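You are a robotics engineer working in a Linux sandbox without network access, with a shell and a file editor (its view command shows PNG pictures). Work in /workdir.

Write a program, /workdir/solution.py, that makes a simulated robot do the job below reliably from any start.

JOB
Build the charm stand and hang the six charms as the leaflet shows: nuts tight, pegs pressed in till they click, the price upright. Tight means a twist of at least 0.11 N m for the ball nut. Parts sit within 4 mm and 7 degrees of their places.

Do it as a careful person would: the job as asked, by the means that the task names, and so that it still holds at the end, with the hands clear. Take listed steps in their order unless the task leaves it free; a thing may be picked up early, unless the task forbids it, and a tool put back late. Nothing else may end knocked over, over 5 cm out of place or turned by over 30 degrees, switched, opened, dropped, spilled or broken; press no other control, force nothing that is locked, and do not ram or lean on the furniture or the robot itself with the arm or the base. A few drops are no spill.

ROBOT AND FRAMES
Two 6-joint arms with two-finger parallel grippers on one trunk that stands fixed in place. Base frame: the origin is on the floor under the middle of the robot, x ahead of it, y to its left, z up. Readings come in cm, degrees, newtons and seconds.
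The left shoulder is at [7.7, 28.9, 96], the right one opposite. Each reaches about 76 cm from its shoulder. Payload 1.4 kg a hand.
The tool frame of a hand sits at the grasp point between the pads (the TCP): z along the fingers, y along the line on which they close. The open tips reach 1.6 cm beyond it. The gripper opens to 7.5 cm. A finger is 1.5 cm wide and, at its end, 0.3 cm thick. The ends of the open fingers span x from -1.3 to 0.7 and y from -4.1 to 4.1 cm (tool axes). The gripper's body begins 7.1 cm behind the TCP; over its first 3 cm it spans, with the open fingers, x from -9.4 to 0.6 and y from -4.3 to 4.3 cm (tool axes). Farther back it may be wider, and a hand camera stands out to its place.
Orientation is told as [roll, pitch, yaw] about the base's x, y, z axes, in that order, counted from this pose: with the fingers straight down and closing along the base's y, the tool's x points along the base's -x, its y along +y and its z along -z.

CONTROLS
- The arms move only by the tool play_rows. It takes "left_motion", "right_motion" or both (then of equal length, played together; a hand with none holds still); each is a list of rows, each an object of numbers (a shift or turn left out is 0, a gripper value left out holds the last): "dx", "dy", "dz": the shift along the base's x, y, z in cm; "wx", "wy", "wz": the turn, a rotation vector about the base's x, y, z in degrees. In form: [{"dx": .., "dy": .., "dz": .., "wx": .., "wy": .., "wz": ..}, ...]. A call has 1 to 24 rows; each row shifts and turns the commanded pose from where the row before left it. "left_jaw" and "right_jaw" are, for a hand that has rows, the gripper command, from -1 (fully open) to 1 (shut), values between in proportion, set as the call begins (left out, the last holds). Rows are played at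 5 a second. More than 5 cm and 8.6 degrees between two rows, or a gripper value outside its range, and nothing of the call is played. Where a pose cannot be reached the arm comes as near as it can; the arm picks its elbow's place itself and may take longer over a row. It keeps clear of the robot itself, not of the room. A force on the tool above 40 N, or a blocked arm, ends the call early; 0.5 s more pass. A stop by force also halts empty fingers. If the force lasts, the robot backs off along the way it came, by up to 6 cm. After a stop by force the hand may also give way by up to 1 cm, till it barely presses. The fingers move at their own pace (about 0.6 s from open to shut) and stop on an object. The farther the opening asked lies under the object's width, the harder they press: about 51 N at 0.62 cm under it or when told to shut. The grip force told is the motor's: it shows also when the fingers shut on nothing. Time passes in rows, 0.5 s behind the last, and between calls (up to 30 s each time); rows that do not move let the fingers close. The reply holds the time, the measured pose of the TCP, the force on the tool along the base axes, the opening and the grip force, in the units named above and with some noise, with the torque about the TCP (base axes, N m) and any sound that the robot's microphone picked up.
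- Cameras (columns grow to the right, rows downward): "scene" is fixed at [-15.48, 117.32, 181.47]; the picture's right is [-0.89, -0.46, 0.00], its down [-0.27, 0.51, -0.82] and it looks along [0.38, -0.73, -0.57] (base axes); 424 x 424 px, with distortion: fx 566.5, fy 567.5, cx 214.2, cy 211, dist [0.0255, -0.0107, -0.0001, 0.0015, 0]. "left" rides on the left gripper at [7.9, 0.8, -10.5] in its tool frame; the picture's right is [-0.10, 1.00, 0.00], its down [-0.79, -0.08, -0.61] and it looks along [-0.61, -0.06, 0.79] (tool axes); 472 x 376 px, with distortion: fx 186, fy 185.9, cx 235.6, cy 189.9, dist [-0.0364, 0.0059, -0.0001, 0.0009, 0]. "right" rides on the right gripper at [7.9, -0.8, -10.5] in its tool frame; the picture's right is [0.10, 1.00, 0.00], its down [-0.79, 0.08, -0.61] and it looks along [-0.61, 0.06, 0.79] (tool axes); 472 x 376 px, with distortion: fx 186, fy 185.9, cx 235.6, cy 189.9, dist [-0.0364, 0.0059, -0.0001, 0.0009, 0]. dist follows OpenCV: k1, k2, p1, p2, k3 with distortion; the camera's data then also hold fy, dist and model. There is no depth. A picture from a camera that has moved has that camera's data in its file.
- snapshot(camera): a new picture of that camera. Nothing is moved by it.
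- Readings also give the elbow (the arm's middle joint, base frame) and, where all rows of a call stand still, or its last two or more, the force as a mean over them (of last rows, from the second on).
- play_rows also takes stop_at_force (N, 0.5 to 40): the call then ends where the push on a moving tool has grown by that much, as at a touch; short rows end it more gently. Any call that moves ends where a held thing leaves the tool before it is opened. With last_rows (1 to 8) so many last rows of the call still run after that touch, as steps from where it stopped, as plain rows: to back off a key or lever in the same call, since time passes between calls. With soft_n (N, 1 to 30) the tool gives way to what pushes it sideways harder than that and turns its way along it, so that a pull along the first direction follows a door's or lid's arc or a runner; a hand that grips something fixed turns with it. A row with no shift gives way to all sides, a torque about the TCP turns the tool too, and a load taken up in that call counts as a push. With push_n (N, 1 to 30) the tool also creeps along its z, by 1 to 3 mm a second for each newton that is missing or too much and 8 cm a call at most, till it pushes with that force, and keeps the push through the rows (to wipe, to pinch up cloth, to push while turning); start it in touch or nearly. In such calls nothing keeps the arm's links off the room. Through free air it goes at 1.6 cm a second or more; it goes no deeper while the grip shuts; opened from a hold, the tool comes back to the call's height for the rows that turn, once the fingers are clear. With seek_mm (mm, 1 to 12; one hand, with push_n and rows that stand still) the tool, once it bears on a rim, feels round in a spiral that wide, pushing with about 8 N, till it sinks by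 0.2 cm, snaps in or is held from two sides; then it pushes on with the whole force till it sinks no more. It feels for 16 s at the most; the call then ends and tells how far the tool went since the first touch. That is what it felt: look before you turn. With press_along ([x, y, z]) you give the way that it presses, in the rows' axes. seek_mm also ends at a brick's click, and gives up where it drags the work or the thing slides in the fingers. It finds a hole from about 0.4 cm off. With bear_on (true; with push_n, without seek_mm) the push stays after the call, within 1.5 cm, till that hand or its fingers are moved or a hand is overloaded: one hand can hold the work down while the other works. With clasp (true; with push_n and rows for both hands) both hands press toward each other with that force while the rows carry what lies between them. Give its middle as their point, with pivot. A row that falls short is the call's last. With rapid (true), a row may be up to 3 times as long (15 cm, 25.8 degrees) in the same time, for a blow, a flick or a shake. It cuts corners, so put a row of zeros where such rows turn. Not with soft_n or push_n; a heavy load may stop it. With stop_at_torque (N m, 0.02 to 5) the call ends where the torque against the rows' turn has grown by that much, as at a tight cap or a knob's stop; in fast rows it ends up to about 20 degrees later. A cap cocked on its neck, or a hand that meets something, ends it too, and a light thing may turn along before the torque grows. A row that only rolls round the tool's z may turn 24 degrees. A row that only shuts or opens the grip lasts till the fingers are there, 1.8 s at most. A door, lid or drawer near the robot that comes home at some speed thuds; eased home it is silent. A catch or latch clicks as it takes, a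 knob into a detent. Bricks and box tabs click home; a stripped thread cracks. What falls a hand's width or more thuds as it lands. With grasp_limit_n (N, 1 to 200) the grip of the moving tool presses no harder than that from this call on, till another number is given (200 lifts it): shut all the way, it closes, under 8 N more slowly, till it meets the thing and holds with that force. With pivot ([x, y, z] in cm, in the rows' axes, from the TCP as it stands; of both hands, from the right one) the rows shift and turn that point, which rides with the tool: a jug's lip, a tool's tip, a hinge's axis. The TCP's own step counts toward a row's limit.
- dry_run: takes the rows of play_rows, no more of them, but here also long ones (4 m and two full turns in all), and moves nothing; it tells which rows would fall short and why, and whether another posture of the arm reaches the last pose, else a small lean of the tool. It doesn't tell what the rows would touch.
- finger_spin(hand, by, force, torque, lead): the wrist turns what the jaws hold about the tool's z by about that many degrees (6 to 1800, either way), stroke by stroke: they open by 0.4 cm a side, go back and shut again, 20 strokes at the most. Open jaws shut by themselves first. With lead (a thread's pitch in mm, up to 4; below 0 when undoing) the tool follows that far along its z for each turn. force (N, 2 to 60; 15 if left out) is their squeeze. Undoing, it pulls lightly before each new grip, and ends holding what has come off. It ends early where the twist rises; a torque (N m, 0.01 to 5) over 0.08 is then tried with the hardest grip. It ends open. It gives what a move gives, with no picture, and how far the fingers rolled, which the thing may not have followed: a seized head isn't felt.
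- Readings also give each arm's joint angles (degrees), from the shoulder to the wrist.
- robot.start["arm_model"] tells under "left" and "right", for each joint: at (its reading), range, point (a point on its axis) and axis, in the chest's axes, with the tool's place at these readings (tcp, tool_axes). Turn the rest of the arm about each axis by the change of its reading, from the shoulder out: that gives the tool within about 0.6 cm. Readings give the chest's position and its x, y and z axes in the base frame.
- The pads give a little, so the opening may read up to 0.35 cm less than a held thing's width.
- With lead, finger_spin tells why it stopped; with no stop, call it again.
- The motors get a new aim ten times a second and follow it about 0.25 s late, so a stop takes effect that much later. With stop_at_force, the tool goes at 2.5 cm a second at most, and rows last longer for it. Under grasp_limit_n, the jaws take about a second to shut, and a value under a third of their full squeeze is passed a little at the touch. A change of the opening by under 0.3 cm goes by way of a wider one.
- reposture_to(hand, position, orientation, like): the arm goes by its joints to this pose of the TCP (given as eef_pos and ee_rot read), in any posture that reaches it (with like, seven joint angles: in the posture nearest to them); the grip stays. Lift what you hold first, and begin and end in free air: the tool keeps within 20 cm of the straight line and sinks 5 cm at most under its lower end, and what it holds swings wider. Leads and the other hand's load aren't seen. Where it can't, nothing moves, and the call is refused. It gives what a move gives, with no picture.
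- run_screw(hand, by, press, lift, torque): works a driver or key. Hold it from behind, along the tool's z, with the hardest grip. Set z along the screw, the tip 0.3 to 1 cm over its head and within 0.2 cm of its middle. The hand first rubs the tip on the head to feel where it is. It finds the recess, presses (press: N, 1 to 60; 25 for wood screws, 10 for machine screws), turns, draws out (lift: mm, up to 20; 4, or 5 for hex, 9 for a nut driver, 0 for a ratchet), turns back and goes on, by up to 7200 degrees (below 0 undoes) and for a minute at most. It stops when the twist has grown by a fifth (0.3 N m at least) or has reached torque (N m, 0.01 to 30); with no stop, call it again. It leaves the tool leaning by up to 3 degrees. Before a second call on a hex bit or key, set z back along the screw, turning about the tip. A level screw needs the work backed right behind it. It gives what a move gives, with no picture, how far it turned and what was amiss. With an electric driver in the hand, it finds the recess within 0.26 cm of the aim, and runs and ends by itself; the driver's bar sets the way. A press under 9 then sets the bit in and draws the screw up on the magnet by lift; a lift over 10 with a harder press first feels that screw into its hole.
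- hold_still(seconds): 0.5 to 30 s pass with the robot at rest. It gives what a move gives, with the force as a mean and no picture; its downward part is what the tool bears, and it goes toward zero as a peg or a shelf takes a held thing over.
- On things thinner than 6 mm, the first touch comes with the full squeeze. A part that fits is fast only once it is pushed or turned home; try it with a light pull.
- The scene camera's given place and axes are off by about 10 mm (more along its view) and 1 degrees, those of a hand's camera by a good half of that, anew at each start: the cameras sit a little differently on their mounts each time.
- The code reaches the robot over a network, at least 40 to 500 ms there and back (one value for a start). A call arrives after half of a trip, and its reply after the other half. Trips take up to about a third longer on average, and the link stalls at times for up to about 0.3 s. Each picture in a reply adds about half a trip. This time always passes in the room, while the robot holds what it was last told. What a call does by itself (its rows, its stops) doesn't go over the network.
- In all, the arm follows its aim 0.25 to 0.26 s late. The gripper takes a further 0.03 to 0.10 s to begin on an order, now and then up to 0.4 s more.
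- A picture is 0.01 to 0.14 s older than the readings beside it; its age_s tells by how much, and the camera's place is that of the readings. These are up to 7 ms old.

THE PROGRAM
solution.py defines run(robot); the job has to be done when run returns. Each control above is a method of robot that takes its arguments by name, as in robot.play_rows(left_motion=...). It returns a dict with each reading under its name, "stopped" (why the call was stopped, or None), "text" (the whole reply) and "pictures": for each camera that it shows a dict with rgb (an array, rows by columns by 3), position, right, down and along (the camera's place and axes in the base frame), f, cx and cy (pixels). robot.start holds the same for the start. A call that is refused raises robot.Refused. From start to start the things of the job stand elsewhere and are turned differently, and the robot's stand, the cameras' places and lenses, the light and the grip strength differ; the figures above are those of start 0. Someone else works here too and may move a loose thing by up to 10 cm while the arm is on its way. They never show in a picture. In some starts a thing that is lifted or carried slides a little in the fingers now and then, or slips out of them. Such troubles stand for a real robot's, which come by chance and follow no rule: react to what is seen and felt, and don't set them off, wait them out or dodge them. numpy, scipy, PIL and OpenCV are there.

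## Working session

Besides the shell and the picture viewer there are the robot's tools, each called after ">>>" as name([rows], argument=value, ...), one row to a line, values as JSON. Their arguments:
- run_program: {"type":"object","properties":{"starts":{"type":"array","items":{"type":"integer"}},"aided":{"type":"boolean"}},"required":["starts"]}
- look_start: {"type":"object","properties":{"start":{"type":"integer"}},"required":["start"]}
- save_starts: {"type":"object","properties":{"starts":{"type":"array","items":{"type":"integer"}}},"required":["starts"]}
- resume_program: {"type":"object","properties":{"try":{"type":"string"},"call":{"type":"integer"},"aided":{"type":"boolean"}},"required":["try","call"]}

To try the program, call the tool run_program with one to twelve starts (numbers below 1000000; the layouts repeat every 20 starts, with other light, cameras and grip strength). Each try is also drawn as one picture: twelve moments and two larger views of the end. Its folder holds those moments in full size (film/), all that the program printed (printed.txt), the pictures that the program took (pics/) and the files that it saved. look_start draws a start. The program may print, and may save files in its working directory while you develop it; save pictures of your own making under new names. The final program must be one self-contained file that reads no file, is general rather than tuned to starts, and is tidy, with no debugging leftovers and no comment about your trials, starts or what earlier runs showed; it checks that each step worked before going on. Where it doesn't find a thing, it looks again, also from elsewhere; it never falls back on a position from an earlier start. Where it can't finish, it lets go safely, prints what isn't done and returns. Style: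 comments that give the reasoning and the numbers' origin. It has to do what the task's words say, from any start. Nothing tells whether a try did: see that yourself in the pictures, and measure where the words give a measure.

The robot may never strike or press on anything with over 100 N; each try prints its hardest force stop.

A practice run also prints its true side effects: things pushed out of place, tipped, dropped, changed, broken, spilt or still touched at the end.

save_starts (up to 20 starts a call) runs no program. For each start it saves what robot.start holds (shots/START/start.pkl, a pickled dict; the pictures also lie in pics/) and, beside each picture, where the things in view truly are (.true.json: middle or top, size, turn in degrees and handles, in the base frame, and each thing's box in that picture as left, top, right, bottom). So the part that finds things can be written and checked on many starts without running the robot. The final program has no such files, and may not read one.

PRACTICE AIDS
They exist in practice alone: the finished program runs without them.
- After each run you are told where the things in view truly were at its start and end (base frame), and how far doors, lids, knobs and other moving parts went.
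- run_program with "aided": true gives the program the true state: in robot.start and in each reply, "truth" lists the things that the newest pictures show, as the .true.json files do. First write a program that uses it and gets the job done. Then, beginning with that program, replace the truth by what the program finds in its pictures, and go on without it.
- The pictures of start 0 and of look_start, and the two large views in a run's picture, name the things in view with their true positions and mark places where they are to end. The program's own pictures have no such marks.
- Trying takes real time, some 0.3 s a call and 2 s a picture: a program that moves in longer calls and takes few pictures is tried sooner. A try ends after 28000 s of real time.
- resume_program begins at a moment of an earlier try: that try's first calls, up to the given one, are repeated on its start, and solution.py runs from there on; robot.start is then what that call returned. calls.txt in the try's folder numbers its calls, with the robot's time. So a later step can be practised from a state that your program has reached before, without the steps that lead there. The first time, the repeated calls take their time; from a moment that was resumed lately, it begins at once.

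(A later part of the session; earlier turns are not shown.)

```bash
cd /workdir; cat src/65_looking.py src/70_handling.py
```

```text
# ---------------------------------------------------------------- looking round

# Where the hands look from, as TCP, heading and lean: first from over the table's near
# edge, then to the sides and down behind the racks.
VIEWS = [("left", (30, 22, 104), -10, 25), ("right", (30, -22, 104), 5, 25),
         ("right", (32, -33, 104), -25, 18), ("left", (37, 30, 102), 5, 14),
         ("right", (36, -14, 100), 5, 16), ("left", (52, 24, 103), -5, 30), ("left", (36, 8, 102), -35, 16),
         ("right", (48, -28, 102), 0, 25), ("left", (60, 30, 100), -15, 35)]
LONG_AXIS = {"post": Z, "rail": Y}


def parallax(rays):
    """How unsure a spot's place is when it is seen along these rays, each to half a pixel or 0.0027 radians."""
    squares = (rays ** 2).sum(-1)[..., None, None]
    told = ((np.eye(3) - rays[..., None] * rays[..., None, :] / squares) / squares).sum(-3)
    return 0.0027 * np.sqrt(np.trace(np.linalg.inv(told + 1e-5 * np.eye(3)), axis1=-2, axis2=-1))


class Looking(Grips):
    """Finds the kit and keeps up with it."""

    def __init__(self, robot):
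        super().__init__(robot)
        self.seated = set()

    def accord(self, thing):
        """How well the last picture bore out a thing and what it carries; 1 if it showed too little.

        Long edges still agree when a thing has slid along them, so the worse direction counts."""
        family = self.family(thing)
        tally = sum(part.tally for part in family)
        return min((hits / seen for seen, hits in tally.T if seen >= 6 * len(family) ** 0.5), default=1.0)

    def tallied(self, things):
        """How many of their edges' points the last picture could show, and how many it bore out."""
        return sum(thing.tally.sum(1) for thing in things)

    def strayed(self, pic, thing):
        """The new pose of a loose thing that the picture shows elsewhere, or None."""
        family, (x, y) = self.family(thing), thing.pose[:2, 3]
        nut = kind_of(thing.name) == "nut"
        places = table_grid(0.6 if nut else 1.0, (x - 12, x + 12), (y - 12, y + 12))
        places = places[self.clearance(places + Z, [thing]) > 1.0]
        headings = [0] if nut else heading(thing.pose) + np.arange(-18, 19, 6)
        T, rating = self.search(pic, [thing] + [part for part in family if part is not thing], places, headings)
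        log("   strayed?", thing.name, self.accord(thing), rating, T is not None and gap(T, thing.pose))  #D
        if rating > (0.65 if nut else 0.45) and gap(T, thing.pose)[0] > 0.7:
            return flat(*T[:2, 3], heading(T))
        return None

    def slid(self, pic, thing):
        """The shift by which a long part has slid along itself, or None. Only its ends and holes can tell."""
        marks, axis = self.marks(pic, [thing]), LONG_AXIS[kind_of(thing.name)]
        shifts = np.outer(np.arange(-40, 41) * 0.12, axis)
        moved = np.tile(marks, (len(shifts), 1))
        moved[:, :3] += np.repeat(shifts, len(marks), 0)
        uv, normal, *_ = self.linearise(pic, [thing], moved)
        hits = (pic.match(moved, uv, normal, np.full(len(moved), 1.3))[1] > 0.2).reshape(len(shifts), -1).sum(1)
        best = (hits - 0.8 * np.abs(shifts @ axis)).argmax()
        log("   slid?", thing.name, hits[40], hits[best], shifts[best] @ axis)  #D
        return shifts[best] if hits[best] > hits[40] + 4 and norm(shifts[best]) > 0.4 else None

    def follow(self, pic, wary=False):
        """Corrects the estimate by a picture. Where that fits badly, bolder explanations are tried."""
        things, before = list(self.things.values()), self.state()

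        def try_out(about, change, *args):
            nonlocal before
            after, (seen, hits) = self.state(), self.tallied(about)
            self.restore(before)
            change(*args)
            changed = self.state()
            self.fit(pic, things)
            more_seen, more_hits = self.tallied(about) - (seen, hits)
            if more_hits > 2 and 2 * more_hits - more_seen > 9 + 0.08 * seen:
                log("   BETTER", about[0].name if about is not things else "refit", hits, seen, self.tallied(about), about[0].pose[:2, 3])  #D
                before = changed
            else:
                self.restore(after)

        self.fit(pic, things)
        if self.tallied(things) @ (1, -2) > 0:
            try_out(things, self.doubt, self.tools[pic.hand], 5 * SLACK)
        for thing in things:
            if thing.parent is None and self.accord(thing) < (0.7 if wary else 0.4):
                T = self.strayed(pic, thing)
                if T is not None:
                    try_out(self.family(thing), self.put, thing.name, None, T, ON_TABLE)
            free = thing.parent is None or thing.parent in self.tools.values()
            if free and kind_of(thing.name) in LONG_AXIS and thing.agreement > 0.4 and self.tallied([thing]) @ (1, -1) > 7:
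                shift = self.slid(pic, thing)
                if shift is not None:
                    spread = 0.3 * ON_TABLE if thing.parent is None else [0.2, 0.2, 0.2, 1, 1, 1]
                    try_out([thing], self.put, thing.name, thing.parent, thing.local @ pose(shift), spread)

    def look(self, hand, wanted=(), wary=False):
        """Takes a picture, searches it for the wanted things and corrects the estimate by it."""
        pic = self.picture(hand)
        if hand not in self.seated and self.width[hand] > 7 and self.seat(pic):
            self.seated.add(hand)
        loose = [self[name] for name in LOOSE if name in self.things]
        if loose and self.uncertainty(loose[0], self.eyes[hand])[3:].max() > 2:
            self.aim(pic, list(self.things.values()))
        for name in wanted:
            self.discover(pic, name)
        # Pictures from nearly the same place share their errors, so some doubt has to come back.
        for thing in self.things.values():
            self.cov[thing.rows, thing.rows] += self.surprise(thing) * 0.03 ** 2
        dump(self, pic)  #D
        self.follow(pic, wary)
        show(self, pic)  #D
        return pic

    def glance(self, *hands):
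        """Looks with these hands, or both; each thing's tally is then that of all the pictures."""
        tallies = []
        for hand in hands or HANDS:
            self.look(hand)
            tallies.append([thing.tally for thing in self.things.values()])
        for thing, tally in zip(self.things.values(), np.sum(tallies, 0)):
            thing.tally = tally

    def doubt_after(self, hand, T, thing, other, points):
        """How unsure the thing's points would be against other after a look with the tool at T."""
        joints, pic = self.joints[hand], self.pictures[hand]
        things = [t for t in self.things.values() if t.under(self.root(thing)) or t.under(self.root(other))]
        joints.read(self.aim_at(hand, T))
        marks = self.marks(pic, things)
        cov = self.cov.copy()
        cov[self.tools[hand].rows, self.tools[hand].rows] += np.diag(SLACK ** 2)
        if len(marks):
            _, _, depth, _, J = self.linearise(pic, things, marks)
            owner = marks[:, 12].astype(int)
            weight = 1 / ((0.3 ** 2 + (0.02 * pic.f[0] / depth) ** 2) * (1 + np.bincount(owner)[owner] / 30))
            cov = np.linalg.solve(np.eye(len(cov)) + cov @ (J.T * weight) @ J, cov)
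        joints.read(self.q[hand])
        J = np.vstack([(carry(pose(-np.asarray(point))) @ self.relative(other, thing))[:3] for point in points])
        return math.sqrt(np.trace(J @ cov @ J.T) / len(points))

    def watch(self, hand, thing, other, points, anew=False):
        """Takes a hand to where its camera tells most about the thing's points against other; anew, from another side."""
        spot = apply(thing.pose, points).mean(0)
        eyes = []
        for yaw, lean, distance, aside, below in self.random.uniform([-90, 0, 14, -0.7, 0.1], [90, 80, 45, 0.7, 0.7], (2000, 5)):
            # The gripper fills the other half of the picture.
            eyes.append(tool((0, 0, 0), yaw, lean) @ self.mounts[hand])
            eyes[-1][:3, 3] = spot - distance * eyes[-1][:3, :3] @ unit([aside, -below, 1])
        poses, rays = np.array(eyes) @ inv(self.mounts[hand]), spot - np.array(eyes)[:, :3, 3]
        # One camera judges distance badly, so this one should look across the other's sight.
        sights = [spot - self.eyes[h].pose[:3, 3] for h in (hand, OTHER[hand])]
        blur = parallax(np.stack([rays, rays * 0 + sights[1]], 1)) * thing.under(self.tools[OTHER[hand]])
        postures = self.aim_at(hand, poses)
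        fine = (leeway(postures) > 6) & (unit(rays) @ unit(sights[0]) < (0.9 if anew else 2))
        if kind_of(thing.name) == "peg":
            fine &= unit(rays)[:, 2] < -0.34  # in a level view it would merge with the pegs that are in
        order = np.argsort(blur + 0.06 * self.random.random(len(blur)))
        obstacles = self.obstacles([hand])
        free = (i for i in order[fine[order]] if obstacles.room(self.arm(hand, postures[i], OPEN), 4) > 3.5)
        ranked = sorted(itertools.islice(free, 40), key=lambda i: blur[i] + self.doubt_after(hand, poses[i], thing, other, points))
        for i in ranked[:3]:
            with contextlib.suppress(NoWay):
                log("  watch", blur[i], self.doubt_after(hand, poses[i], thing, other, points), rays[i])  #D
                return self.travel(hand, poses[i], OPEN)

    def room(self):
        """The room's frame, which the racks are roughly square to."""
        headings = [heading(self[name].pose) for name in LOOSE[1:5] if name in self.things]
        return flat(0, 0, 45 * round(np.median(headings or 0) / 45), 0)

    def views(self):
        """Takes the hands to one view after another, the second time round a little elsewhere; yields the hand."""
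        for scatter, (hand, place, yaw, lean) in itertools.product((0, 1), VIEWS):
            shift, turn = self.random.uniform(-1, 1, (2, 3)) * scatter * [[7, 7, 3], [20, 8, 0]]
            with contextlib.suppress(NoWay):
                self.travel(hand, tool(place + shift, yaw + heading(self.room()) + turn[0], lean + turn[1]))
                yield hand

    def survey(self):
        """Looks from one place after another until each loose thing has been found and seen again."""
        proof = dict.fromkeys(LOOSE, 0)
        self.glide({hand: [self.aim_at(hand, tool(*view))] for hand, *view in VIEWS[:2]})
        for i, hand in enumerate(self.views()):
            pic = self.look(hand, [name for name in LOOSE if name not in self.things], wary=True)
            for name in [name for name in LOOSE if name in self.things and self[name].seen > 8]:
                accord = min(self.accord(self[name]), self[name].agreement)
                proof[name] = proof[name] + 1 if accord > 0.45 else min(proof[name] - 1, 1) if accord < 0.25 else proof[name]
                if proof[name] < 1 and accord < 0.25:
                    self.forget(name)
                    proof[name] = 0
            if "charm rack" in self.things:
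                self.sort_charms(pic)
            log("survey", i, proof)  #D
            if i > 2 and min(proof.values()) > 1:
                break
        missing = [name for name in LOOSE if name not in self.things]
        if missing:
            raise Failed("not found: " + ", ".join(missing))
        self.take_stock()

    def take_stock(self):
        """Enters what isn't kit: the room, and the leaflet behind the plinth."""
        room, rack = self.room(), self["charm rack"]
        self.furnish(room, min(WALL, apply(inv(room) @ rack.pose, rack.shape.corners)[:, 1].min() - 4))
        plinth = self["plinth"].pose
        if plinth[:3, 0] @ plinth[:3, 3] < 0:
            plinth = plinth @ pose(R=rot(180 * Z))
        # The leaflet leans back from 6 cm or more behind the plinth's middle, and behind any nut that lies there.
        nuts = apply(inv(plinth), [self[name].pose[:3, 3] for name in LOOSE[5:]])
        behind = max([6.5] + [x + 5 for x, y, _ in nuts if abs(y) < 21])
        self.fixed.append((bare_box((0, -17, 0), (3, 17, 25)), plinth @ pose(behind * X, rot(15 * Y))))
        self.spots = apply(self["rail"].pose, np.outer(np.arange(-14, 15, 4), Y))
# ---------------------------------------------------------------- taking and passing parts

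# The posts are a loose fit. Each is apt to lean sideways, lean back and rise by about this much.
WOBBLE = np.array([[0, 0, 0, 1.2, 0, 0], [0, 0, 0, 0, 2.0, 0], [0, 0, 0.15, 0, 0, 0]])
SEATED = np.array([0.03, 0.03, 0.05, 0.4, 0.4, 0.7])  # how exactly a part lies in its seat
AT_REST = {"post": np.array([0.035, 0.035, 0.03, 0.12, 0.12, 2.5]), "rail": np.array([0.05, 0.05, 0.03, 0.08, 0.4, 0.2])}


class Handling(Looking):
    """Picks parts up and passes them from hand to hand."""

    def __init__(self, robot):
        super().__init__(robot)
        self.homes = {}  # the parts that are on the stand, and the poses that they should have there
        self.held = {}   # each hand's width round its part
        self.flaws = []  # what has to be left imperfect
        self.origins = {}  # on what each part was, and where, before it was picked up

    def holder(self, name):
        return next((hand for hand in HANDS if self[name].parent is self.tools[hand]), None)

    def grip_on(self, name):
        return Grip(inv(self[name].local), self.width[self.holder(name)], 0, True)

    def jostle(self, thing, by):
        """Allows for a thing's having been pushed by about that much, with all that it stands on."""
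        root = self.root(thing)
        if root.name in LOOSE:
            self.doubt(root, ON_TABLE * by)
        if thing.name in self.homes and thing.name != "price":
            self.sway(self.frame() if "rail" in self.homes else [thing], min(by / 0.45, 0.9))

    def frame(self):
        return [self[name] for name in self.homes if kind_of(name) in AT_REST]

    def sway(self, parts, share):
        """Renews that share of the doubt about how the posts stand. Each takes its end of the rail along."""
        for part in parts:
            self.fade(part, self.homes[part.name], math.sqrt(1 - share ** 2))
            self.doubt(part, AT_REST[kind_of(part.name)] * share)
        for post in [part for part in parts if part.name != "rail"]:
            for wobble in WOBBLE * share:
                mode = np.zeros(len(self.cov))
                mode[post.rows] = wobble
                if "rail" in self.homes:
                    top = (carry(pose(-POST * Z)) @ wobble)[:3]
                    turn = np.degrees(np.cross(np.sign(post.local[1, 3]) * Y, top)) / (2 * POST_Y)
                    mode[self["rail"].rows] = [*top / 2, *turn + wobble[4] / 2 * Y]
                self.cov += np.outer(mode, mode)

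    def rest(self):
        """Left alone, the posts stand upright on their shoulders."""
        for part in self.frame():
            self.put(part.name, part.parent, self.homes[part.name], AT_REST[kind_of(part.name)])

    def settle(self, hand, T, within, tries=3):
        """Goes to T, and again while the tool comes to rest too far off. Returns by how much it is off."""
        for _ in range(tries):
            self.move(hand, T)
            miss = gap(self.tools[hand].pose, T)[0]
            if miss < within:
                break
            if miss > 0.7:
                self.resync(hand)
        return miss

    def clasp(self, name, hand, grip):
        """Shuts the fingers on a part, which then rides on this hand."""
        self.jaws(hand, 0, grasp_limit_n=200)
        log("  clasp", name, hand, self.width[hand], "of", grip.width)  #D
        # Round a peg they read 0.15 cm less than its head; more means that their tips have the rack's ribs.
        most = grip.width + (-0.03 if kind_of(name) == "peg" else 0.4)
        if kind_of(name) == "peg" and self.width[hand] > most:
            self.jaws(hand, grip.width + GAP)
            self.withdraw(hand, -0.35 * self[name].pose[:3, 0])
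            self.jaws(hand, 0)
        self.jostle(self[name], 0.2)
        if not max(grip.width - 0.4, 0.12) < self.width[hand] < most:
            raise Failed("the fingers missed it")
        self.held[hand] = self.width[hand]
        # The pads have squared the part and brought it to their middle.
        G = inv(self[name].pose) @ self.tools[hand].pose
        axis = grip.pose[:3, 1]
        G = turned(G, np.degrees(np.cross(G[:3, 1], axis)), G[:3, 3])
        G = shifted(G, axis * (axis @ (grip.pose[:3, 3] - G[:3, 3])))
        self.put(name, self.tools[hand], inv(G), np.zeros(6))
        self.loosen(name, 2.5 if kind_of(name) == "peg" else 1)  # a round head rolls and swivels between the pads

    def feel(self, name):
        """Makes sure that a part is still between the fingers."""
        hand = self.holder(name)
        if self.width[hand] < max(self.held[hand] - 0.45, 0.08):
            self.forget(name)
            raise Failed("it has slipped out")

    def loosen(self, name, by):
        """Allows for a held part's having slid or swivelled between the pads."""
        thing = self[name]
        A = carry(inv(thing.local)) * IN_FINGERS * by
        self.cov[thing.rows, thing.rows] += A @ A.T

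    def reach_in(self, name, hand, grip, approach):
        """Brings the open hand round a part, by way of a look from the shift approach."""
        def target():
            return self[name].pose @ grip.pose

        def check():
            before = target()
            self.look(hand)
            log("  CHECK", name, self[name].seen, self[name].agreement)  #D
            if gap(before, target())[0] > 1.5:
                raise Failed("it has been moved")

        self.travel(hand, shifted(target(), approach), grip.width + GAP)
        check()
        self.exits[hand] = approach
        self.move(hand, shifted(target(), 0.5 * approach))
        check()
        if self.settle(hand, target(), 0.25) > 0.7:
            raise Failed("the fingers don't get round it")
        log("  at grip", (inv(target()) @ self.tools[hand].pose)[:3, 3], rotvec(inv(target()) @ self.tools[hand].pose))  #D

    def pick(self, name, hold):
        hand, grip = hold.hand, hold.grip._replace(pose=hold.turn @ hold.grip.pose)
        rack, local = self[name].parent, self[name].local
        self.origins[name] = rack, local
        self.reach_in(name, hand, grip, hold.approach)
        self.clasp(name, hand, grip)
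        low = self[name].pose
        self.exits[hand] = LIFT
        self.withdraw(hand, LIFT)
        self.look(hand)
        rise = self[name].pose[2, 3] - low[2, 3]
        log("  PICKED", name, self[name].seen, self[name].agreement, rise)  #D
        if rack and self.width[hand] < 0.08:
            self.put(name, rack, local, 3 * IN_RACK)
            raise Failed("it has slipped out")
        self.feel(name)
        if rise < 0.9 and rack:
            # It has slid far down the fingers and is still in its slot, so it is put back.
            self.withdraw(hand, -rise * Z, 0.4)
            self.jaws(hand, grip.width + GAP)
            self.put(name, rack, local, 3 * IN_RACK)
            raise Failed("it has slid in the fingers")
        if rise < 2.6:
            self.withdraw(hand, LIFT - rise * Z)

    def grab(self, name, hold, force):
        """Takes hold of a part that stays where it is."""
        self.reach_in(name, hold.hand, hold.grip._replace(pose=hold.turn @ hold.grip.pose), hold.approach)
        self.jaws(hold.hand, 0, grasp_limit_n=force)
        self.jostle(self[name], 0.3)
        if abs(self.width[hold.hand] - hold.grip.width) > 0.5:
            raise Failed("the fingers missed it")

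    def leave(self, hand, approach, slack=GAP):
        """Opens the fingers and draws them away from the stand."""
        self.ease(hand)
        self.jaws(hand, self.width[hand] + slack, grasp_limit_n=200)
        self.exits[hand] = approach
        self.withdraw(hand, approach)
        del self.exits[hand]
        self.busy.discard(hand)
        self.jostle(self["plinth"], 0.3)
        self.rest()

    def hand_over(self, name, grip, place):
        giver = self.holder(name)
        taker = OTHER[giver]
        self.travel(giver, place @ inv(self[name].local))
        self.feel(name)
        self.look(giver)
        self.reach_in(name, taker, grip, -APPROACH * (place @ grip.pose)[:3, 2])
        self.clasp(name, taker, grip)
        self.jaws(giver, self.width[giver] + GAP)
        self.exits[giver] = -APPROACH * self.tools[giver].pose[:3, 2]
        self.withdraw(giver, self.exits[giver])
        self.exits.clear()
        self.look(taker)
        self.park(giver)

    def set_down(self, name, hold, base, local):
        hand = hold.hand

        def above(height):
            return shifted((base.pose @ local if base else local) @ hold.turn, height * Z) @ inv(self[name].local)

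        self.travel(hand, above(2.0))
        self.feel(name)
        for height in (0.9, 0.3):
            self.look(hand)
            self.settle(hand, above(height), 0.12)
        self.move(hand, above(-0.2), pace=0.4, free=False)
        self.ease(hand)
        self.jaws(hand, self.width[hand] + GAP)
        self.put(name, base, local if base else flat(*self[name].pose[:2, 3], 0), [0.3, 0.3, 0, 0, 0, 0])
        self.withdraw(hand, hold.approach)
        self.look(hand)
        self.park(hand)

    def lay_down(self, hand):
        """Lets go of the hand's load where it lies lowest on a free part of the table."""
        obstacles, back = self.obstacles([hand]), inv(self.tools[hand].pose)
        load = [(thing.shape, back @ thing.pose) for thing in self.load(hand)]
        options = []
        for spot, *angles in itertools.product(self.spots[::2], range(-90, 91, 30), range(0, 91, 15), range(-90, 91, 30)):
            T = tool(spot, *angles)
            part = [(shape, T @ local) for shape, local in load]
            heights = [apply(B, shape.corners)[:, 2] for shape, B in part + self.gripper(hand, T, self.width[hand] + GAP)]
            rise = TABLE + 0.4 - np.concatenate(heights).min()
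            options.append((heights[0].mean() + rise, shifted(T, rise * Z)))
        for _, T in sorted(options, key=lambda option: option[0]):
            q = self.aim_at(hand, T)
            if leeway(q) > 8 and obstacles.room(self.arm(hand, q, OPEN)[:3] + [(shape, T @ local) for shape, local in load]) > 0.3:
                self.travel(hand, shifted(T, LIFT))
                self.withdraw(hand, -LIFT, 0.6)
                self.jaws(hand, self.width[hand] + GAP)
                self.forget(self.load(hand)[0].name)
                return self.withdraw(hand, 2 * LIFT)
        raise Failed("no room to lay it down")
```

```bash
cd /workdir; cat src/75_fitting.py src/80_nuts.py
```

```text
# ---------------------------------------------------------------- putting parts in

# Where a part goes: on which thing, its pose there, the way out and how deep it goes in.
# Each of its leading points, the tips, has a mouth: a point on some thing.
# Let go there, it settles by so much.
Seat = namedtuple("Seat", "base local out depth tips mouths settles", defaults=[0.0])
HOVER = 0.5
PITCH, THREAD = 0.1, 0.62  # the studs' M6 thread, and how far a nut goes on it
DROP = RING - 0.24 - 0.4  # a ring of 0.24 cm wire sinks by this much onto a peg of 0.4 cm radius
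HANG = 1.8   # how far from the rail the leaflet shows the charms
CATCH = 0.1  # about how far off its middle a chamfered hole still takes a part


class Fitting(Handling):
    """Brings a part to its seat and feels it in."""

    def goal(self, seat):
        return self[seat.base].pose @ seat.local

    def outward(self, seat):
        return self[seat.base].pose[:3, :3] @ seat.out

    def offsets(self, name, seat):
        """From each mouth to its tip."""
        return apply(self[name].pose, seat.tips) - [apply(self[thing].pose, point) for thing, point in seat.mouths]

    def heights(self, name, seat):
        return self.offsets(name, seat) @ self.outward(seat)

    def tool_for(self, name, seat, height, aside=0):
        """The tool's pose that has the tips that far before their mouths."""
        goal = self.goal(seat)
        mouths = [apply(self[thing].pose, point) for thing, point in seat.mouths]
        shift = np.mean(mouths - apply(goal, seat.tips), axis=0) + height * self.outward(seat) + aside
        return shifted(goal, shift) @ inv(self[name].local)

    def end_holds(self, name, seat, lift=0.0, **limits):
        """The holds in which the part can be brought to within lift of its seat."""
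        out = self.outward(seat)
        return self.holds(name, shifted(self.goal(seat), lift * out), (seat.depth + 1.5 - lift) * out, **limits)

    def fetch(self, name, seat, **limits):
        """Gets the part into a hand that can fit it, and returns that hold."""
        ends = self.end_holds(name, seat, **limits)
        # A grip with which the step has just failed is given up readily, a new one reluctantly.
        for bias in (4 * self.whim, -1, -5, -9, -99, -99):
            hand, fitting = self.holder(name), []
            if hand:
                starts = [Hold(0, hand, self.grip_on(name), np.eye(4), None)]
                if hand in limits.get("hands", HANDS):
                    fitting = self.end_holds(name, seat, **{**limits, "grips": [starts[0].grip], "hands": [hand]})
            else:
                starts = self.starts(name)
            start, change, place = self.chain_of(name, starts, ends + [end._replace(cost=end.cost + bias) for end in fitting])
            log("PLAN", name, start.hand, start.cost, start.grip.pose[:3, 3], start.grip.pose[:3, 2], type(change).__name__, [end.cost for end in fitting])  #D
            if not hand:
                self.pick(name, start)
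            elif not change:
                self.relabel(name, inv(fitting[0].turn))
                return fitting[0]
            elif isinstance(change, Hold):
                self.set_down(name, change, *place)
            else:
                self.hand_over(name, change, place)
        raise Failed("no grip for its place")

    def relabel(self, name, turn):
        """Counts a symmetric part as turned in itself."""
        thing, A = self[name], carry(inv(turn))
        thing.local = thing.local @ turn
        self.cov[thing.rows] = A @ self.cov[thing.rows]
        self.cov[:, thing.rows] = self.cov[:, thing.rows] @ A.T

    def tip_motions(self, name, seat):
        """How each tip moves with each joint."""
        hand = self.holder(name)
        _, points, axes = self.joints[hand].links(self.q[hand])
        return [np.radians(np.cross(axes, tip - points)).T for tip in apply(self[name].pose, seat.tips)]

    def landing(self, name, seat, error):
        """Where the tips will meet their mouths, and how that changes with each joint.

        From above they come by the shoulder alone, which is the smoothest joint."""
        out, motions, places = self.outward(seat), [], []
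        for J, offset in zip(self.tip_motions(name, seat), self.offsets(name, seat) - error):
            way = J[:, 1] if out[2] > 0.7 else out
            project = np.eye(3) - np.outer(way, out) / (way @ out)
            motions.append(project @ J)
            places.append(project @ offset)
        return np.vstack(motions), np.array(places)

    def line_up(self, name, seat, height, error, within=0.06):
        """Inches the tips in line with their mouths, and that far before them."""
        hand, out = self.holder(name), self.outward(seat)
        # The height matters less. A degree of tilt matters as much as 0.3 mm, and more on a long part.
        weight = max(0.03, 0.006 * self[name].shape.solids[0][2])
        for attempt in range(10):
            J, places = self.landing(name, seat, error)
            high = (self.offsets(name, seat) - error) @ out - height
            log("    line", places.ravel(), high)  #D
            J = np.vstack([J, 0.3 * out @ self.tip_motions(name, seat), weight * jacobian(hand, self.q[hand])[3:]])
            tilt = weight * rotvec(self[name].pose @ inv(self.goal(seat)))
            step = surest_step(J, np.hstack([places.ravel(), 0.3 * high, tilt]), self.q[hand])
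            lined = np.linalg.norm(places, axis=1).max() < within * (1 + attempt / 6)
            if not step.any() or lined and -0.25 < high.mean() < (0.5 if out[2] > 0.7 else 0.2) and norm(tilt) < 0.15:
                return
            self.inch(hand, step)

    def dip(self, name, seat, by):
        """Lowers the part by the shoulder, with the other joints braced against the touch."""
        hand, J = self.holder(name), np.mean(self.tip_motions(name, seat), axis=0)
        self.inch(hand, np.eye(6)[1] * by / -J[2, 1], -0.5 * np.tanh(J[2] / 0.1))

    def bear_down(self, name, seat, error):
        """Lowers the tips to 0.7 cm past their mouths, or till they bear on the rims with a newton, and rubs them there."""
        told = (self.offsets(name, seat) - error)[:, 2].max()
        for _ in range(3):
            # Tips that are still high may only have been held back by the shoulder's friction.
            step = told + 0.7 + 0.5 * max((self.offsets(name, seat) - error)[:, 2].max() - 0.1, 0) * (told < 0)
            if step < 0.12:
                break
            self.dip(name, seat, step)
            told = -0.7
        self.wiggle(self.holder(name))

    def guesses(self, name, seat, count=500):
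        """Errors that the estimate of the tips may have, most of all along each camera's sight."""
        thing = self[name]
        J = np.vstack([thing.pose[:3, :3] @ (carry(pose(-np.asarray(tip))) @ self.relative(self[base], thing))[:3]
                       for tip, (base, _) in zip(seat.tips, seat.mouths)])
        errors = self.random.multivariate_normal(np.zeros(len(J)), 0.5 * J @ self.cov @ J.T, count).reshape(count, -1, 3)
        sights = unit([apply(thing.pose, seat.tips).mean(0) - eye.pose[:3, 3] for eye in self.eyes.values()])
        return errors + self.random.normal(size=(count, 1, 5)) @ np.vstack([0.11 * sights, 0.06 * np.eye(3)])

    def bring(self, name, seat, height):
        """Carries the part to that far before its opening."""
        hand, before = self.holder(name), self.goal(seat)
        self.travel(hand, self.tool_for(name, seat, height))
        self.feel(name)
        self.look(hand)
        self.exits[hand] = (seat.depth + 1) * self.outward(seat)
        if gap(before, self.goal(seat))[0] > 1.5:
            raise Failed("the stand has been moved")

    def hover(self, name, seat):
        """Brings the part to its opening, and the other hand's camera to where it sees that best."""
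        other = OTHER[self.holder(name)]
        self.bring(name, seat, 1.8)
        self.watch(other, self[name], self[seat.base], seat.tips)
        self.look(other)

    def review(self, name, seat, by=0.1):
        """Looks with both cameras at a part that may have pushed the stand by that much, and returns its offsets."""
        self.feel(name)
        self.jostle(self[seat.mouths[0][0]], by)
        self.loosen(name, 0.25)
        self.glance()
        return self.offsets(name, seat)

    def peck(self, name, seat, error):
        """Lowers the tips past their mouths. Returns which went in; unless all did, it rises again."""
        self.bear_down(name, seat, error)
        offsets = self.review(name, seat)
        # A part that sticks in the mouth looks much like one on the rim, so that gets a second nudge.
        if -0.42 < (offsets - error)[:, 2].max() < -0.15:
            self.dip(name, seat, 0.5)
            self.wiggle(self.holder(name))
            offsets = self.review(name, seat)
        sunk = ((offsets - error)[:, 2] < -0.36) & (np.linalg.norm(offsets[:, :2], axis=1) < 0.9)
        if not sunk.all():
            self.dip(name, seat, -HOVER - 0.2)
            self.rest()
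        return sunk, offsets

    def enter(self, name, seat, probe):
        """Probes with the part until it goes into its opening, and returns how far aside it then seems to be.

        Each miss rules out the errors with which it would have gone in, and tells the rim's height.
        After three misses the other hand looks from elsewhere."""
        hand, out = self.holder(name), self.outward(seat)

        def chance(misses):
            """That a tip goes in when it lands so far off."""
            return np.exp(-0.5 * (np.linalg.norm(np.cross(misses, out), axis=-1) / CATCH) ** 2)

        self.move(hand, self.tool_for(name, seat, HOVER + 0.2))
        for attempt in range(9):
            if attempt in (3, 6):
                self.doubt(self[name], [0.15, 0.15, 0.15, 0, 0, 0])
                self.watch(OTHER[hand], self[name], self[seat.base], seat.tips, anew=True)
                self.look(OTHER[hand])
            if attempt % 3 == 0:
                self.glance()
                errors = self.guesses(name, seat)
                odds, near = np.ones(len(errors)), chance(errors[:, None] - errors).min(-1)
            best = near[(near @ odds).argmax()] * odds
            error = np.tensordot(best / best.sum(), errors, 1)
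            self.line_up(name, seat, HOVER, error)
            log("  lined", self.offsets(name, seat).ravel(), self.uncertainty(self[name], self[seat.base], seat.tips[0])[:3], "elbow", self.q[hand][2])  #D
            landing = self.landing(name, seat, error)[1] + error
            sunk, offsets = probe(name, seat, error)
            log("PECK", name, attempt, sunk, error.ravel(), offsets.ravel(), truth(name.split()[0])[:2])  #D
            if sunk.all():
                return offsets.mean(0) - (offsets.mean(0) @ out) * out
            caught = chance(landing - errors)
            odds *= np.where(sunk, caught + 0.05, 1 - 0.8 * caught).prod(1)
            odds *= np.exp(-0.5 * (((offsets - errors) @ out)[:, ~sunk].min(1) / (0.06 * (1 + attempt % 3))) ** 2) + 0.01
        raise Failed("it doesn't go in")

    def let_go(self, name, seat, hold, slack=GAP, short=0.0):
        """Leaves the part that far short of its seat, draws the hand away and sees whether the part has stayed."""
        self.homes[name] = seat.local
        self.put(name, self[seat.base], shifted(seat.local, short * seat.out), SEATED)
        self.leave(hold.hand, hold.approach, slack)
        self.doubt(self[name], np.r_[np.abs(seat.out) * 0.3, 0, 0, 0])
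        self.glance()
        log("PLACED", name, self[name].seen, self[name].agreement, (inv(seat.local) @ self[name].local)[:3, 3], rotvec(inv(seat.local) @ self[name].local), truth(name.split()[0])[:2], truth("plinth"))  #D
        self.rest()
        if self[name].seen > 15 and self[name].agreement < 0.2 and kind_of(name) != "peg":
            del self.homes[name]
            self.forget(name)
            raise Failed("it hasn't stayed")

    def shows(self, name, base, local):
        """Whether a close look finds a part at that pose; if so, it is entered there."""
        thing = self.put(name, base, local, [0.3, 0.3, 0.1, 1, 1, 1] if base else 0.5 * ON_TABLE)
        for hand in sorted(HANDS, key=lambda hand: norm(thing.pose[:3, 3] - arm_base(hand))):
            self.watch(hand, thing, self.root(thing), [0 * X])
            self.look(hand)
            log("  SHOWS", name, base and base.name, thing.seen, thing.agreement)  #D
            if thing.seen > 15:
                break
        # Straight edges are found easily, on other things too, so more of them have to agree.
        if thing.seen > 8 and thing.agreement > (0.35 if kind_of(name) in ("nut", "peg", "charm") else 0.65):
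            return True
        self.forget(name)
        return False

    def find(self, name, seat):
        """Looks for a part that has got away: in its seat, and where it came from."""
        if seat and self.shows(name, self[seat.base], shifted(seat.local, seat.settles * Z)):
            self.homes[name] = shifted(seat.local, min(seat.settles, 0) * Z)
        elif not self.shows(name, *self.origins[name]):
            raise Failed(f"the {name} is lost")

    def sink(self, name, seat, hold, aside):
        """Lowers a part that has entered, with a light push at the end. Its weight does the last millimetres."""
        self.move(hold.hand, self.tool_for(name, seat, -seat.depth, aside), pace=0.5, free=False)
        for _ in range(2):
            self.push({hold.hand: (-3 * self.outward(seat), apply(self[name].pose, seat.tips).mean(0))})
            heights = self.review(name, seat, 0.15)[:, 2]
            log("  sunk", heights + seat.depth)  #D
            if heights.max() < 0.45 - seat.depth:
                return self.let_go(name, seat, hold)
            self.wiggle(hold.hand)
        raise Failed("it sticks")

    def tilted(self, seat, side, angle):
        """The seats of a part's two tips when it is tilted by an angle, so that the one on that side leads."""
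        order = (0, 1) if side == "left" else (1, 0)
        tilt = turned(seat.local, (order[0] - order[1]) * angle * X, seat.local[:3, 3])
        return [seat._replace(local=tilt, tips=[seat.tips[k]], mouths=[seat.mouths[k]]) for k in order]

    def install(self, name, seat):
        hold = self.fetch(name, seat)
        self.hover(name, seat)
        self.sink(name, seat, hold, self.enter(name, seat, self.peck))

    def bridge(self, name, seat):
        """Both studs are seldom met at once, so the rail is tilted and goes on one after the other."""
        hold = self.fetch(name, seat)
        ends = self.tilted(seat, OTHER[hold.hand], 2.8)  # by 1.4 cm over its length
        self.hover(name, ends[0])
        self.enter(name, ends[0], self.peck)
        # The first post now leans wherever the rail goes.
        post = ends[0].mouths[0][0]
        home = self.homes.pop(post)
        try:
            self.doubt(self[post], 1.5 * WOBBLE.sum(0))
            self.watch(OTHER[hold.hand], self[name], self[seat.base], ends[1].tips)
            aside = self.enter(name, ends[1], self.peck)
        finally:
            self.homes[post] = home
        self.rest()
        self.sink(name, seat, hold, aside)

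    def slot_in(self, name, seat):
        """The slot is only 1 mm longer than the board, so one corner goes in first, and then against the slot's end."""
        hold = self.fetch(name, seat)
        corner = self.tilted(seat, hold.hand, 6)[0]
        (base, end), = corner.mouths
        inward = -np.sign(end[1]) * Y
        corner = corner._replace(mouths=[(base, end + 0.6 * inward)])
        self.hover(name, corner)
        aside = self.enter(name, corner, self.peck)
        # Aiming 0.7 cm past the end presses on it with about a newton, too little to move the stand.
        inward = self[base].pose[:3, :3] @ inward
        aside = aside - (aside @ inward + 0.7) * inward
        self.move(hold.hand, self.tool_for(name, corner, -0.5, aside - 0.6 * inward), pace=0.3, free=False)
        self.sink(name, seat, hold, aside)


def post_seat(side):
    hole = (POST_X, side * POST_Y, PLINTH_TOP)
    return Seat("plinth", pose(hole), Z, TENON, [-TENON * Z], [("plinth", hole)])


def rail_seat(left, right):
    return Seat("plinth", pose((POST_X, 0, PLINTH_TOP + POST)), Z, STUD, [POST_Y * Y, -POST_Y * Y],
                [(post, (POST + STUD) * Z) for post in (left, right)])


def nut_seat(side):
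    stud = (0, side * POST_Y, STUD)
    return Seat("rail", pose((0, side * POST_Y, RAIL_HEIGHT)), Z, STUD - RAIL_HEIGHT, [0 * Z], [("rail", stud)], THREAD)


def price_seat():
    return Seat("plinth", pose((SLOT_X, 0, PLINTH_TOP - SLOT_DEPTH)), Z, SLOT_DEPTH, [3 * Y, -3 * Y],
                [("plinth", (SLOT_X, y, PLINTH_TOP)) for y in (3, -3)])


def peg_seat(i):
    hole = (-0.9, peg_y(i), PEG_Z)
    return Seat("rail", pose(hole), -X, PIN, [PIN * X], [("rail", hole)])


def charm_seat(i):
    """The ring round the middle of its peg; its mouth is the peg's head."""
    return Seat("rail", pose((-0.9 - HANG, peg_y(i), PEG_Z)), -X, -PEG_END - HANG, [0 * X],
                [("rail", (-0.9 + PEG_END, peg_y(i), PEG_Z))], -DROP)


def header_seat():
    return Seat("rail", pose(RAIL_HEIGHT * Z), Z, DOWEL, [(0, y, -DOWEL) for y in (DOWEL_Y, -DOWEL_Y)],
                [("rail", (0, y, RAIL_HEIGHT)) for y in (DOWEL_Y, -DOWEL_Y)])
# ---------------------------------------------------------------- the nuts
# The studs are too far off for the fingers to point down at them, so finger_spin is of no use.
# The hand lies nearly level instead and swings round the stud like a spanner.

NUT_MIDDLE, NUT_WIDTH = 1.1 * Z, 2.6
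TIGHT = 0.16  # N m, safely over the 0.11 that is asked for


class Nuts(Fitting):
    """Starts the nuts on their studs and screws them down."""

    def catch_thread(self, name, seat, error):
        """Dips the nut onto the stud. If the thread has caught, the post follows a light pull."""
        self.bear_down(name, seat, error)
        low, before = self.review(name, seat), self[name].pose[2, 3]
        self.dip(name, seat, -0.7)
        self.jostle(self["rail"], 0.4)
        self.glance()
        rise = self[name].pose[2, 3] - before
        log("  pulled", low.ravel(), self.offsets(name, seat).ravel(), rise, truth("post"))  #D
        return (self.offsets(name, seat) - low)[:, 2] < rise / 2, low

    def start_nut(self, name, seat):
        hold = self.fetch(name, seat, lift=THREAD)
        self.hover(name, seat)
        self.enter(name, seat, self.catch_thread)
        self.dip(name, seat, 0.8)
        self.let_go(name, seat, hold, short=THREAD)

    def spanner(self, name, yaw):
        return tool(apply(self[name].pose, NUT_MIDDLE), yaw, 83) @ pose((-0.05, 0, -0.3))

    def sweep(self, name):
        """The hand and the two headings of the widest swing round a nut, up to 90 degrees."""
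        others, best = self.obstacles(HANDS), (0, None, [])
        for hand in HANDS:
            run = []
            for yaw in range(-150, 131, 5):
                q = self.aim_at(hand, self.spanner(name, yaw))
                run = run + [yaw] if leeway(q) > 12 and others.room(self.arm(hand, q, OPEN)[:3], 2) > 1.5 else []
                best = max(best, (len(run), hand, run), key=lambda found: found[0])
        count, hand, run = best
        if count < 5:
            raise Failed("out of reach")
        spare = max(run[-1] - run[0] - 90, 0) / 2
        return hand, run[-1] - spare, run[0] + spare

    def swing(self, hand, name, yaws, heights):
        """Commands that take the hand round the nut through these headings, at these heights over its grip."""
        poses = [shifted(self.spanner(name, yaw), height * Z) for yaw, height in np.broadcast(yaws, heights)]
        return self.lead(hand, self.straight(hand, poses), 4.4)[0]

    def steady(self, hand, name):
        """The stand would turn with a tight nut, so this hand holds the other post if it can reach that."""
        post = max(POSTS, key=lambda post: gap(self[post].pose, self[name].pose)[0])
        for hold in self.holds(post, self[post].pose, 0 * Z, hands=[hand])[:1]:
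            self.grab(post, hold, 12)
            self.busy.add(hand)
            return hold
        self.park(hand)
        return None

    def tighten(self, name):
        """Turns the nut clockwise until it is down and the twist has stopped the hand twice."""
        hand, first, last = self.sweep(name)
        nut, home = self[name], self.homes[name]
        steadying = self.steady(OTHER[hand], name)
        self.travel(hand, shifted(self.spanner(name, first), 2.5 * Z), NUT_WIDTH + GAP)
        self.exits[hand] = 2.5 * Z
        stops, misses, idle, sure = 0, 0, 0, False
        for stroke in range(45):
            if not sure or stroke % 3 == 0:
                self.look(hand)
            if gap(self.tools[hand].pose, self.spanner(name, first))[0] > 0.25:
                self.settle(hand, self.spanner(name, first), 0.25, 2)
            # So light a grip slips before the thread can strip, but only well over the twist that is needed.
            self.jaws(hand, 0, grasp_limit_n=16 + 2 * min(idle, 3))
            turn, stopped, height = 0.0, False, nut.local[2, 3] - home[2, 3]
            if abs(self.width[hand] - NUT_WIDTH) < 0.35:
                before = self.tools[hand].pose
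                stopped = self.play({hand: self.swing(hand, name, np.linspace(first, last, 10)[1:], 0)}, 1, stop_at_torque=TIGHT)
                turn = -rotvec(self.tools[hand].pose @ inv(before))[2]
            else:
                misses += 1
            log("STROKE", name, stroke, turn, stopped, self.width[hand], height, [(t[2], t[3]) for t in truth("nut")], truth("plinth"))  #D
            nut.local = shifted(home, max(height - PITCH * turn / 360, 0) * Z)
            stops += stopped and height < 0.15
            idle += height < 0.02 and turn > 0
            sure = turn > 0 and height > 0.08 and NUT_WIDTH - self.width[hand] < 0.25
            if stops > 1 or idle > 5 or misses > 5:
                break
            # The fingers open while the hand rests for three rows, and then go back over the rail.
            back = self.swing(hand, name, np.linspace(first - turn, first, 9)[[0, *range(9), 8]], [0.3, *[1.0] * 9, 0])
            self.play({hand: [self.q[hand] + self.lag[hand].mean(0)] * 3 + back}, 2, {hand: NUT_WIDTH + GAP})
            self.jostle(nut, 0.15 if sure else 0.3)
            self.doubt(nut, [0, 0, 0.015, 0, 0, 0])
        self.leave(hand, 2.5 * Z)
        if steadying:
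            self.leave(steadying.hand, steadying.approach)
        self.look(hand)
        if stops < 2 and idle < 6:
            raise Failed("it doesn't get tight")
        self.put(name, self["rail"], home, SEATED * [1, 1, 1, 0, 0, 0])
```

```bash
cd /workdir; cat dev/devlog.py; wc -l dev/sim.py
```

```text
import os; os.environ['OPENBLAS_NUM_THREADS']='1'
import numpy as np
np.set_printoptions(precision=2,suppress=True,linewidth=200)
class Late(BaseException): pass
class L: end=1e18; f=None; clock=0.0; calls=0; truth=None; quiet=False
def log(*a):
    if L.quiet: return
    a=[round(x,2) if isinstance(x,(float,np.floating)) else x for x in a]
    if L.f: print(f'[{L.calls}|{L.clock:.0f}]',*a,file=L.f,flush=True)
    else: print(*a)
import cv2,pickle,time
L.n=0
def show(K,pic,sc=2):
    if L.quiet: return
    L.n+=1
    log('LOOK',L.n,pic.hand,' '.join(f'{t.name.replace(" ","")}:{t.agreement:.2f}/{t.seen}' for t in K.things.values() if t.seen>5 and (t.agreement<0.6 or t.under(K.tools['left']) or t.under(K.tools['right']))))
    if not L.f: return
    im=cv2.resize((pic.rgb[:,:,::-1]*255).astype(np.uint8),None,fx=sc,fy=sc,interpolation=cv2.INTER_CUBIC)
    th=list(K.things.values())+K.fingers['left']+K.fingers['right']; m=K.marks(pic,th)
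    if len(m):
        uv,n,*_=K.linearise(pic,th,m); o,w,v=pic.match(m,uv,n,np.ones(len(m)))
        for u,k,ww,vv in zip(uv,m[:,11],w,v): cv2.circle(im,tuple(np.int32((u+.5)*sc*16-8)),9,(0,255,0) if ww>.2 else (0,0,255) if vv and k==0 else (255,128,0),-1,cv2.LINE_AA,4)
    os.makedirs('o',exist_ok=True); cv2.imwrite(f'o/{L.n}.jpg',im[::-1,::-1],[cv2.IMWRITE_JPEG_QUALITY,88])
class Spy:
    """Counts and logs the robot's calls."""
    def __init__(s,robot): s.r=robot; s.start=robot.start; s.Refused=robot.Refused; s.last=robot.start; L.truth=robot.start.get('truth')
    def __getattr__(s,name):
        def call(**k):
            if time.time()>L.end: raise Late()
            try: r=getattr(s.r,name)(**k)
            except s.Refused as e: log('REFUSED',name,str(e)[:200]); raise
            L.calls+=1; L.clock=r.get('clock',L.clock); L.truth=r.get('truth') or L.truth
            if 'clock' in r: s.last=r
            extra=[l for l in r['text'].split('\n') if l and not l.startswith(('clock','left_','right_','chest','stops so far')) and 'joints allow' not in l]
            if extra and name!='snapshot': log('  !!',name,' | '.join(extra)[:400])
            return r
        return call
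import copy,traceback,sys
def shapes_of(K): return {**K.shapes,'F0':K.fingers['left'][0].shape,'F1':K.fingers['left'][1].shape,'F2':K.fingers['right'][0].shape,'F3':K.fingers['right'][1].shape,'palm':K.tools['left'].shape,'fore':K.forearm,'wrist':K.wrist}
def light(p):
    p=copy.copy(p); p.maps={}; p.tint=p.rgb=None; return p
def write(K,extra,f):
    ids={id(v):k for k,v in shapes_of(K).items()}; C=copy.copy(K); C.robot=None; C.known_grips={}; C.pictures={h:light(p) for h,p in K.pictures.items()}
    class P(pickle.Pickler):
        def persistent_id(s,o): return ids.get(id(o))
    P(open(f,'wb')).dump((C,extra))
def restore(f,fresh):
    S=shapes_of(fresh)
    class U(pickle.Unpickler):
        def persistent_load(s,k): return S[k]
    K,extra=U(open(f,'rb')).load(); K.__class__=type(fresh)
    for k,v in fresh.__dict__.items(): K.__dict__.setdefault(k,v)
    K.shapes=fresh.shapes
    if K.motors is fresh.motors: K.motors=dict(K.q)
    return K,extra
class Still:
    class Refused(Exception): pass
    def __init__(s,st=0): s.start=pickle.load(open(f'/workdir/shots/{st}/start.pkl','rb'))
    def reposture_to(s,**k): raise s.Refused()
def dump(K,pic):
    if L.f:
        os.makedirs('o',exist_ok=True); p=copy.copy(pic); p.maps={}; p.tint=None; p.rgb=(pic.rgb*255+.5).astype(np.uint8); write(K,(p,L.truth),f'o/{L.n+1}.pkl')
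def save(K,tag): write(K,(L.calls,L.n),f'ck_{tag}.pkl'); log('CHECKPOINT',tag,'call',L.calls)
def begin(robot,cls,ck=None):
    L.f=open('log.txt','w'); L.t=open('trace.txt','w')
    if not ck: return cls(Spy(robot))
    K,(L.calls,L.n)=restore('/workdir/runs/'+ck+'.pkl',cls(Still())); K.robot=Spy(robot); return K
def trace(K,hand,aim,n):
    if L.f:
        import built; A=built.chain(hand,aim)[0]; B=built.chain(hand,K.q[hand])[0]
        print(f'[{L.calls}|{L.clock:.0f}]',hand,n,'aim',A[:3,3],'miss',B[:3,3]-A[:3,3],'dq',K.q[hand]-aim,'q',K.q[hand].round(),'w',K.width[hand],file=L.t,flush=True)
def truth(name): return [(*t['centre'],t['yaw'],t['tilt']) for t in L.truth or [] if name in t['name']]
def guarded(f):
    def run(robot):
        try: f(robot)
        except Late: log('LATE')
        except Exception: log('CRASH',traceback.format_exc()[-900:])
    return run
def soft(f,*a,**k):
    import built
    try: return f(*a,**k)
    except built.Failed as e: log('failed:',str(e)[:100])
def tell(K,tag,*names):
    K.robot.snapshot(camera='scene'); log(tag,*[truth(n) for n in names])

def job(robot,cls,ck=None,first=None,last=None,skip=(),ahead=None,limit=1e9):
    """Runs the steps with checkpoints; goes on after a failed step where it can."""
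    import built
    t0=time.time(); L.end=t0+limit; K=begin(robot,cls,ck)
    if not ck: K.survey(); save(K,'survey')
    if ahead: ahead(K)
    on=first is None; gave=0
    for what,step,*args in K.steps():
        what=what or 'draw'; on=on or what==first
        if not on or what.startswith(tuple(skip)): continue
        t=time.time(); log('STEP',what)
        try: K.attempt(step,*args); log('DONE',what,round(time.time()-t),'s cpu',round(time.process_time())); save(K,what.replace(' ','_'))
        except (built.Failed,KeyError) as e:
            log('GAVE UP',what,repr(e)); gave+=1
            if gave>2 or what in ('left post','right post','rail'): break
            for h in ('left','right'):
                if K.load(h): soft(K.lay_down,h)
            K.lost.clear()
        if what==last: break
    log('ASTRAY',K.finish()); K.robot.snapshot(camera='scene')
    for t in L.truth or []: log('END',t['name'],t['centre'],t['yaw'],t['tilt'])
    return K
92 dev/sim.py
```

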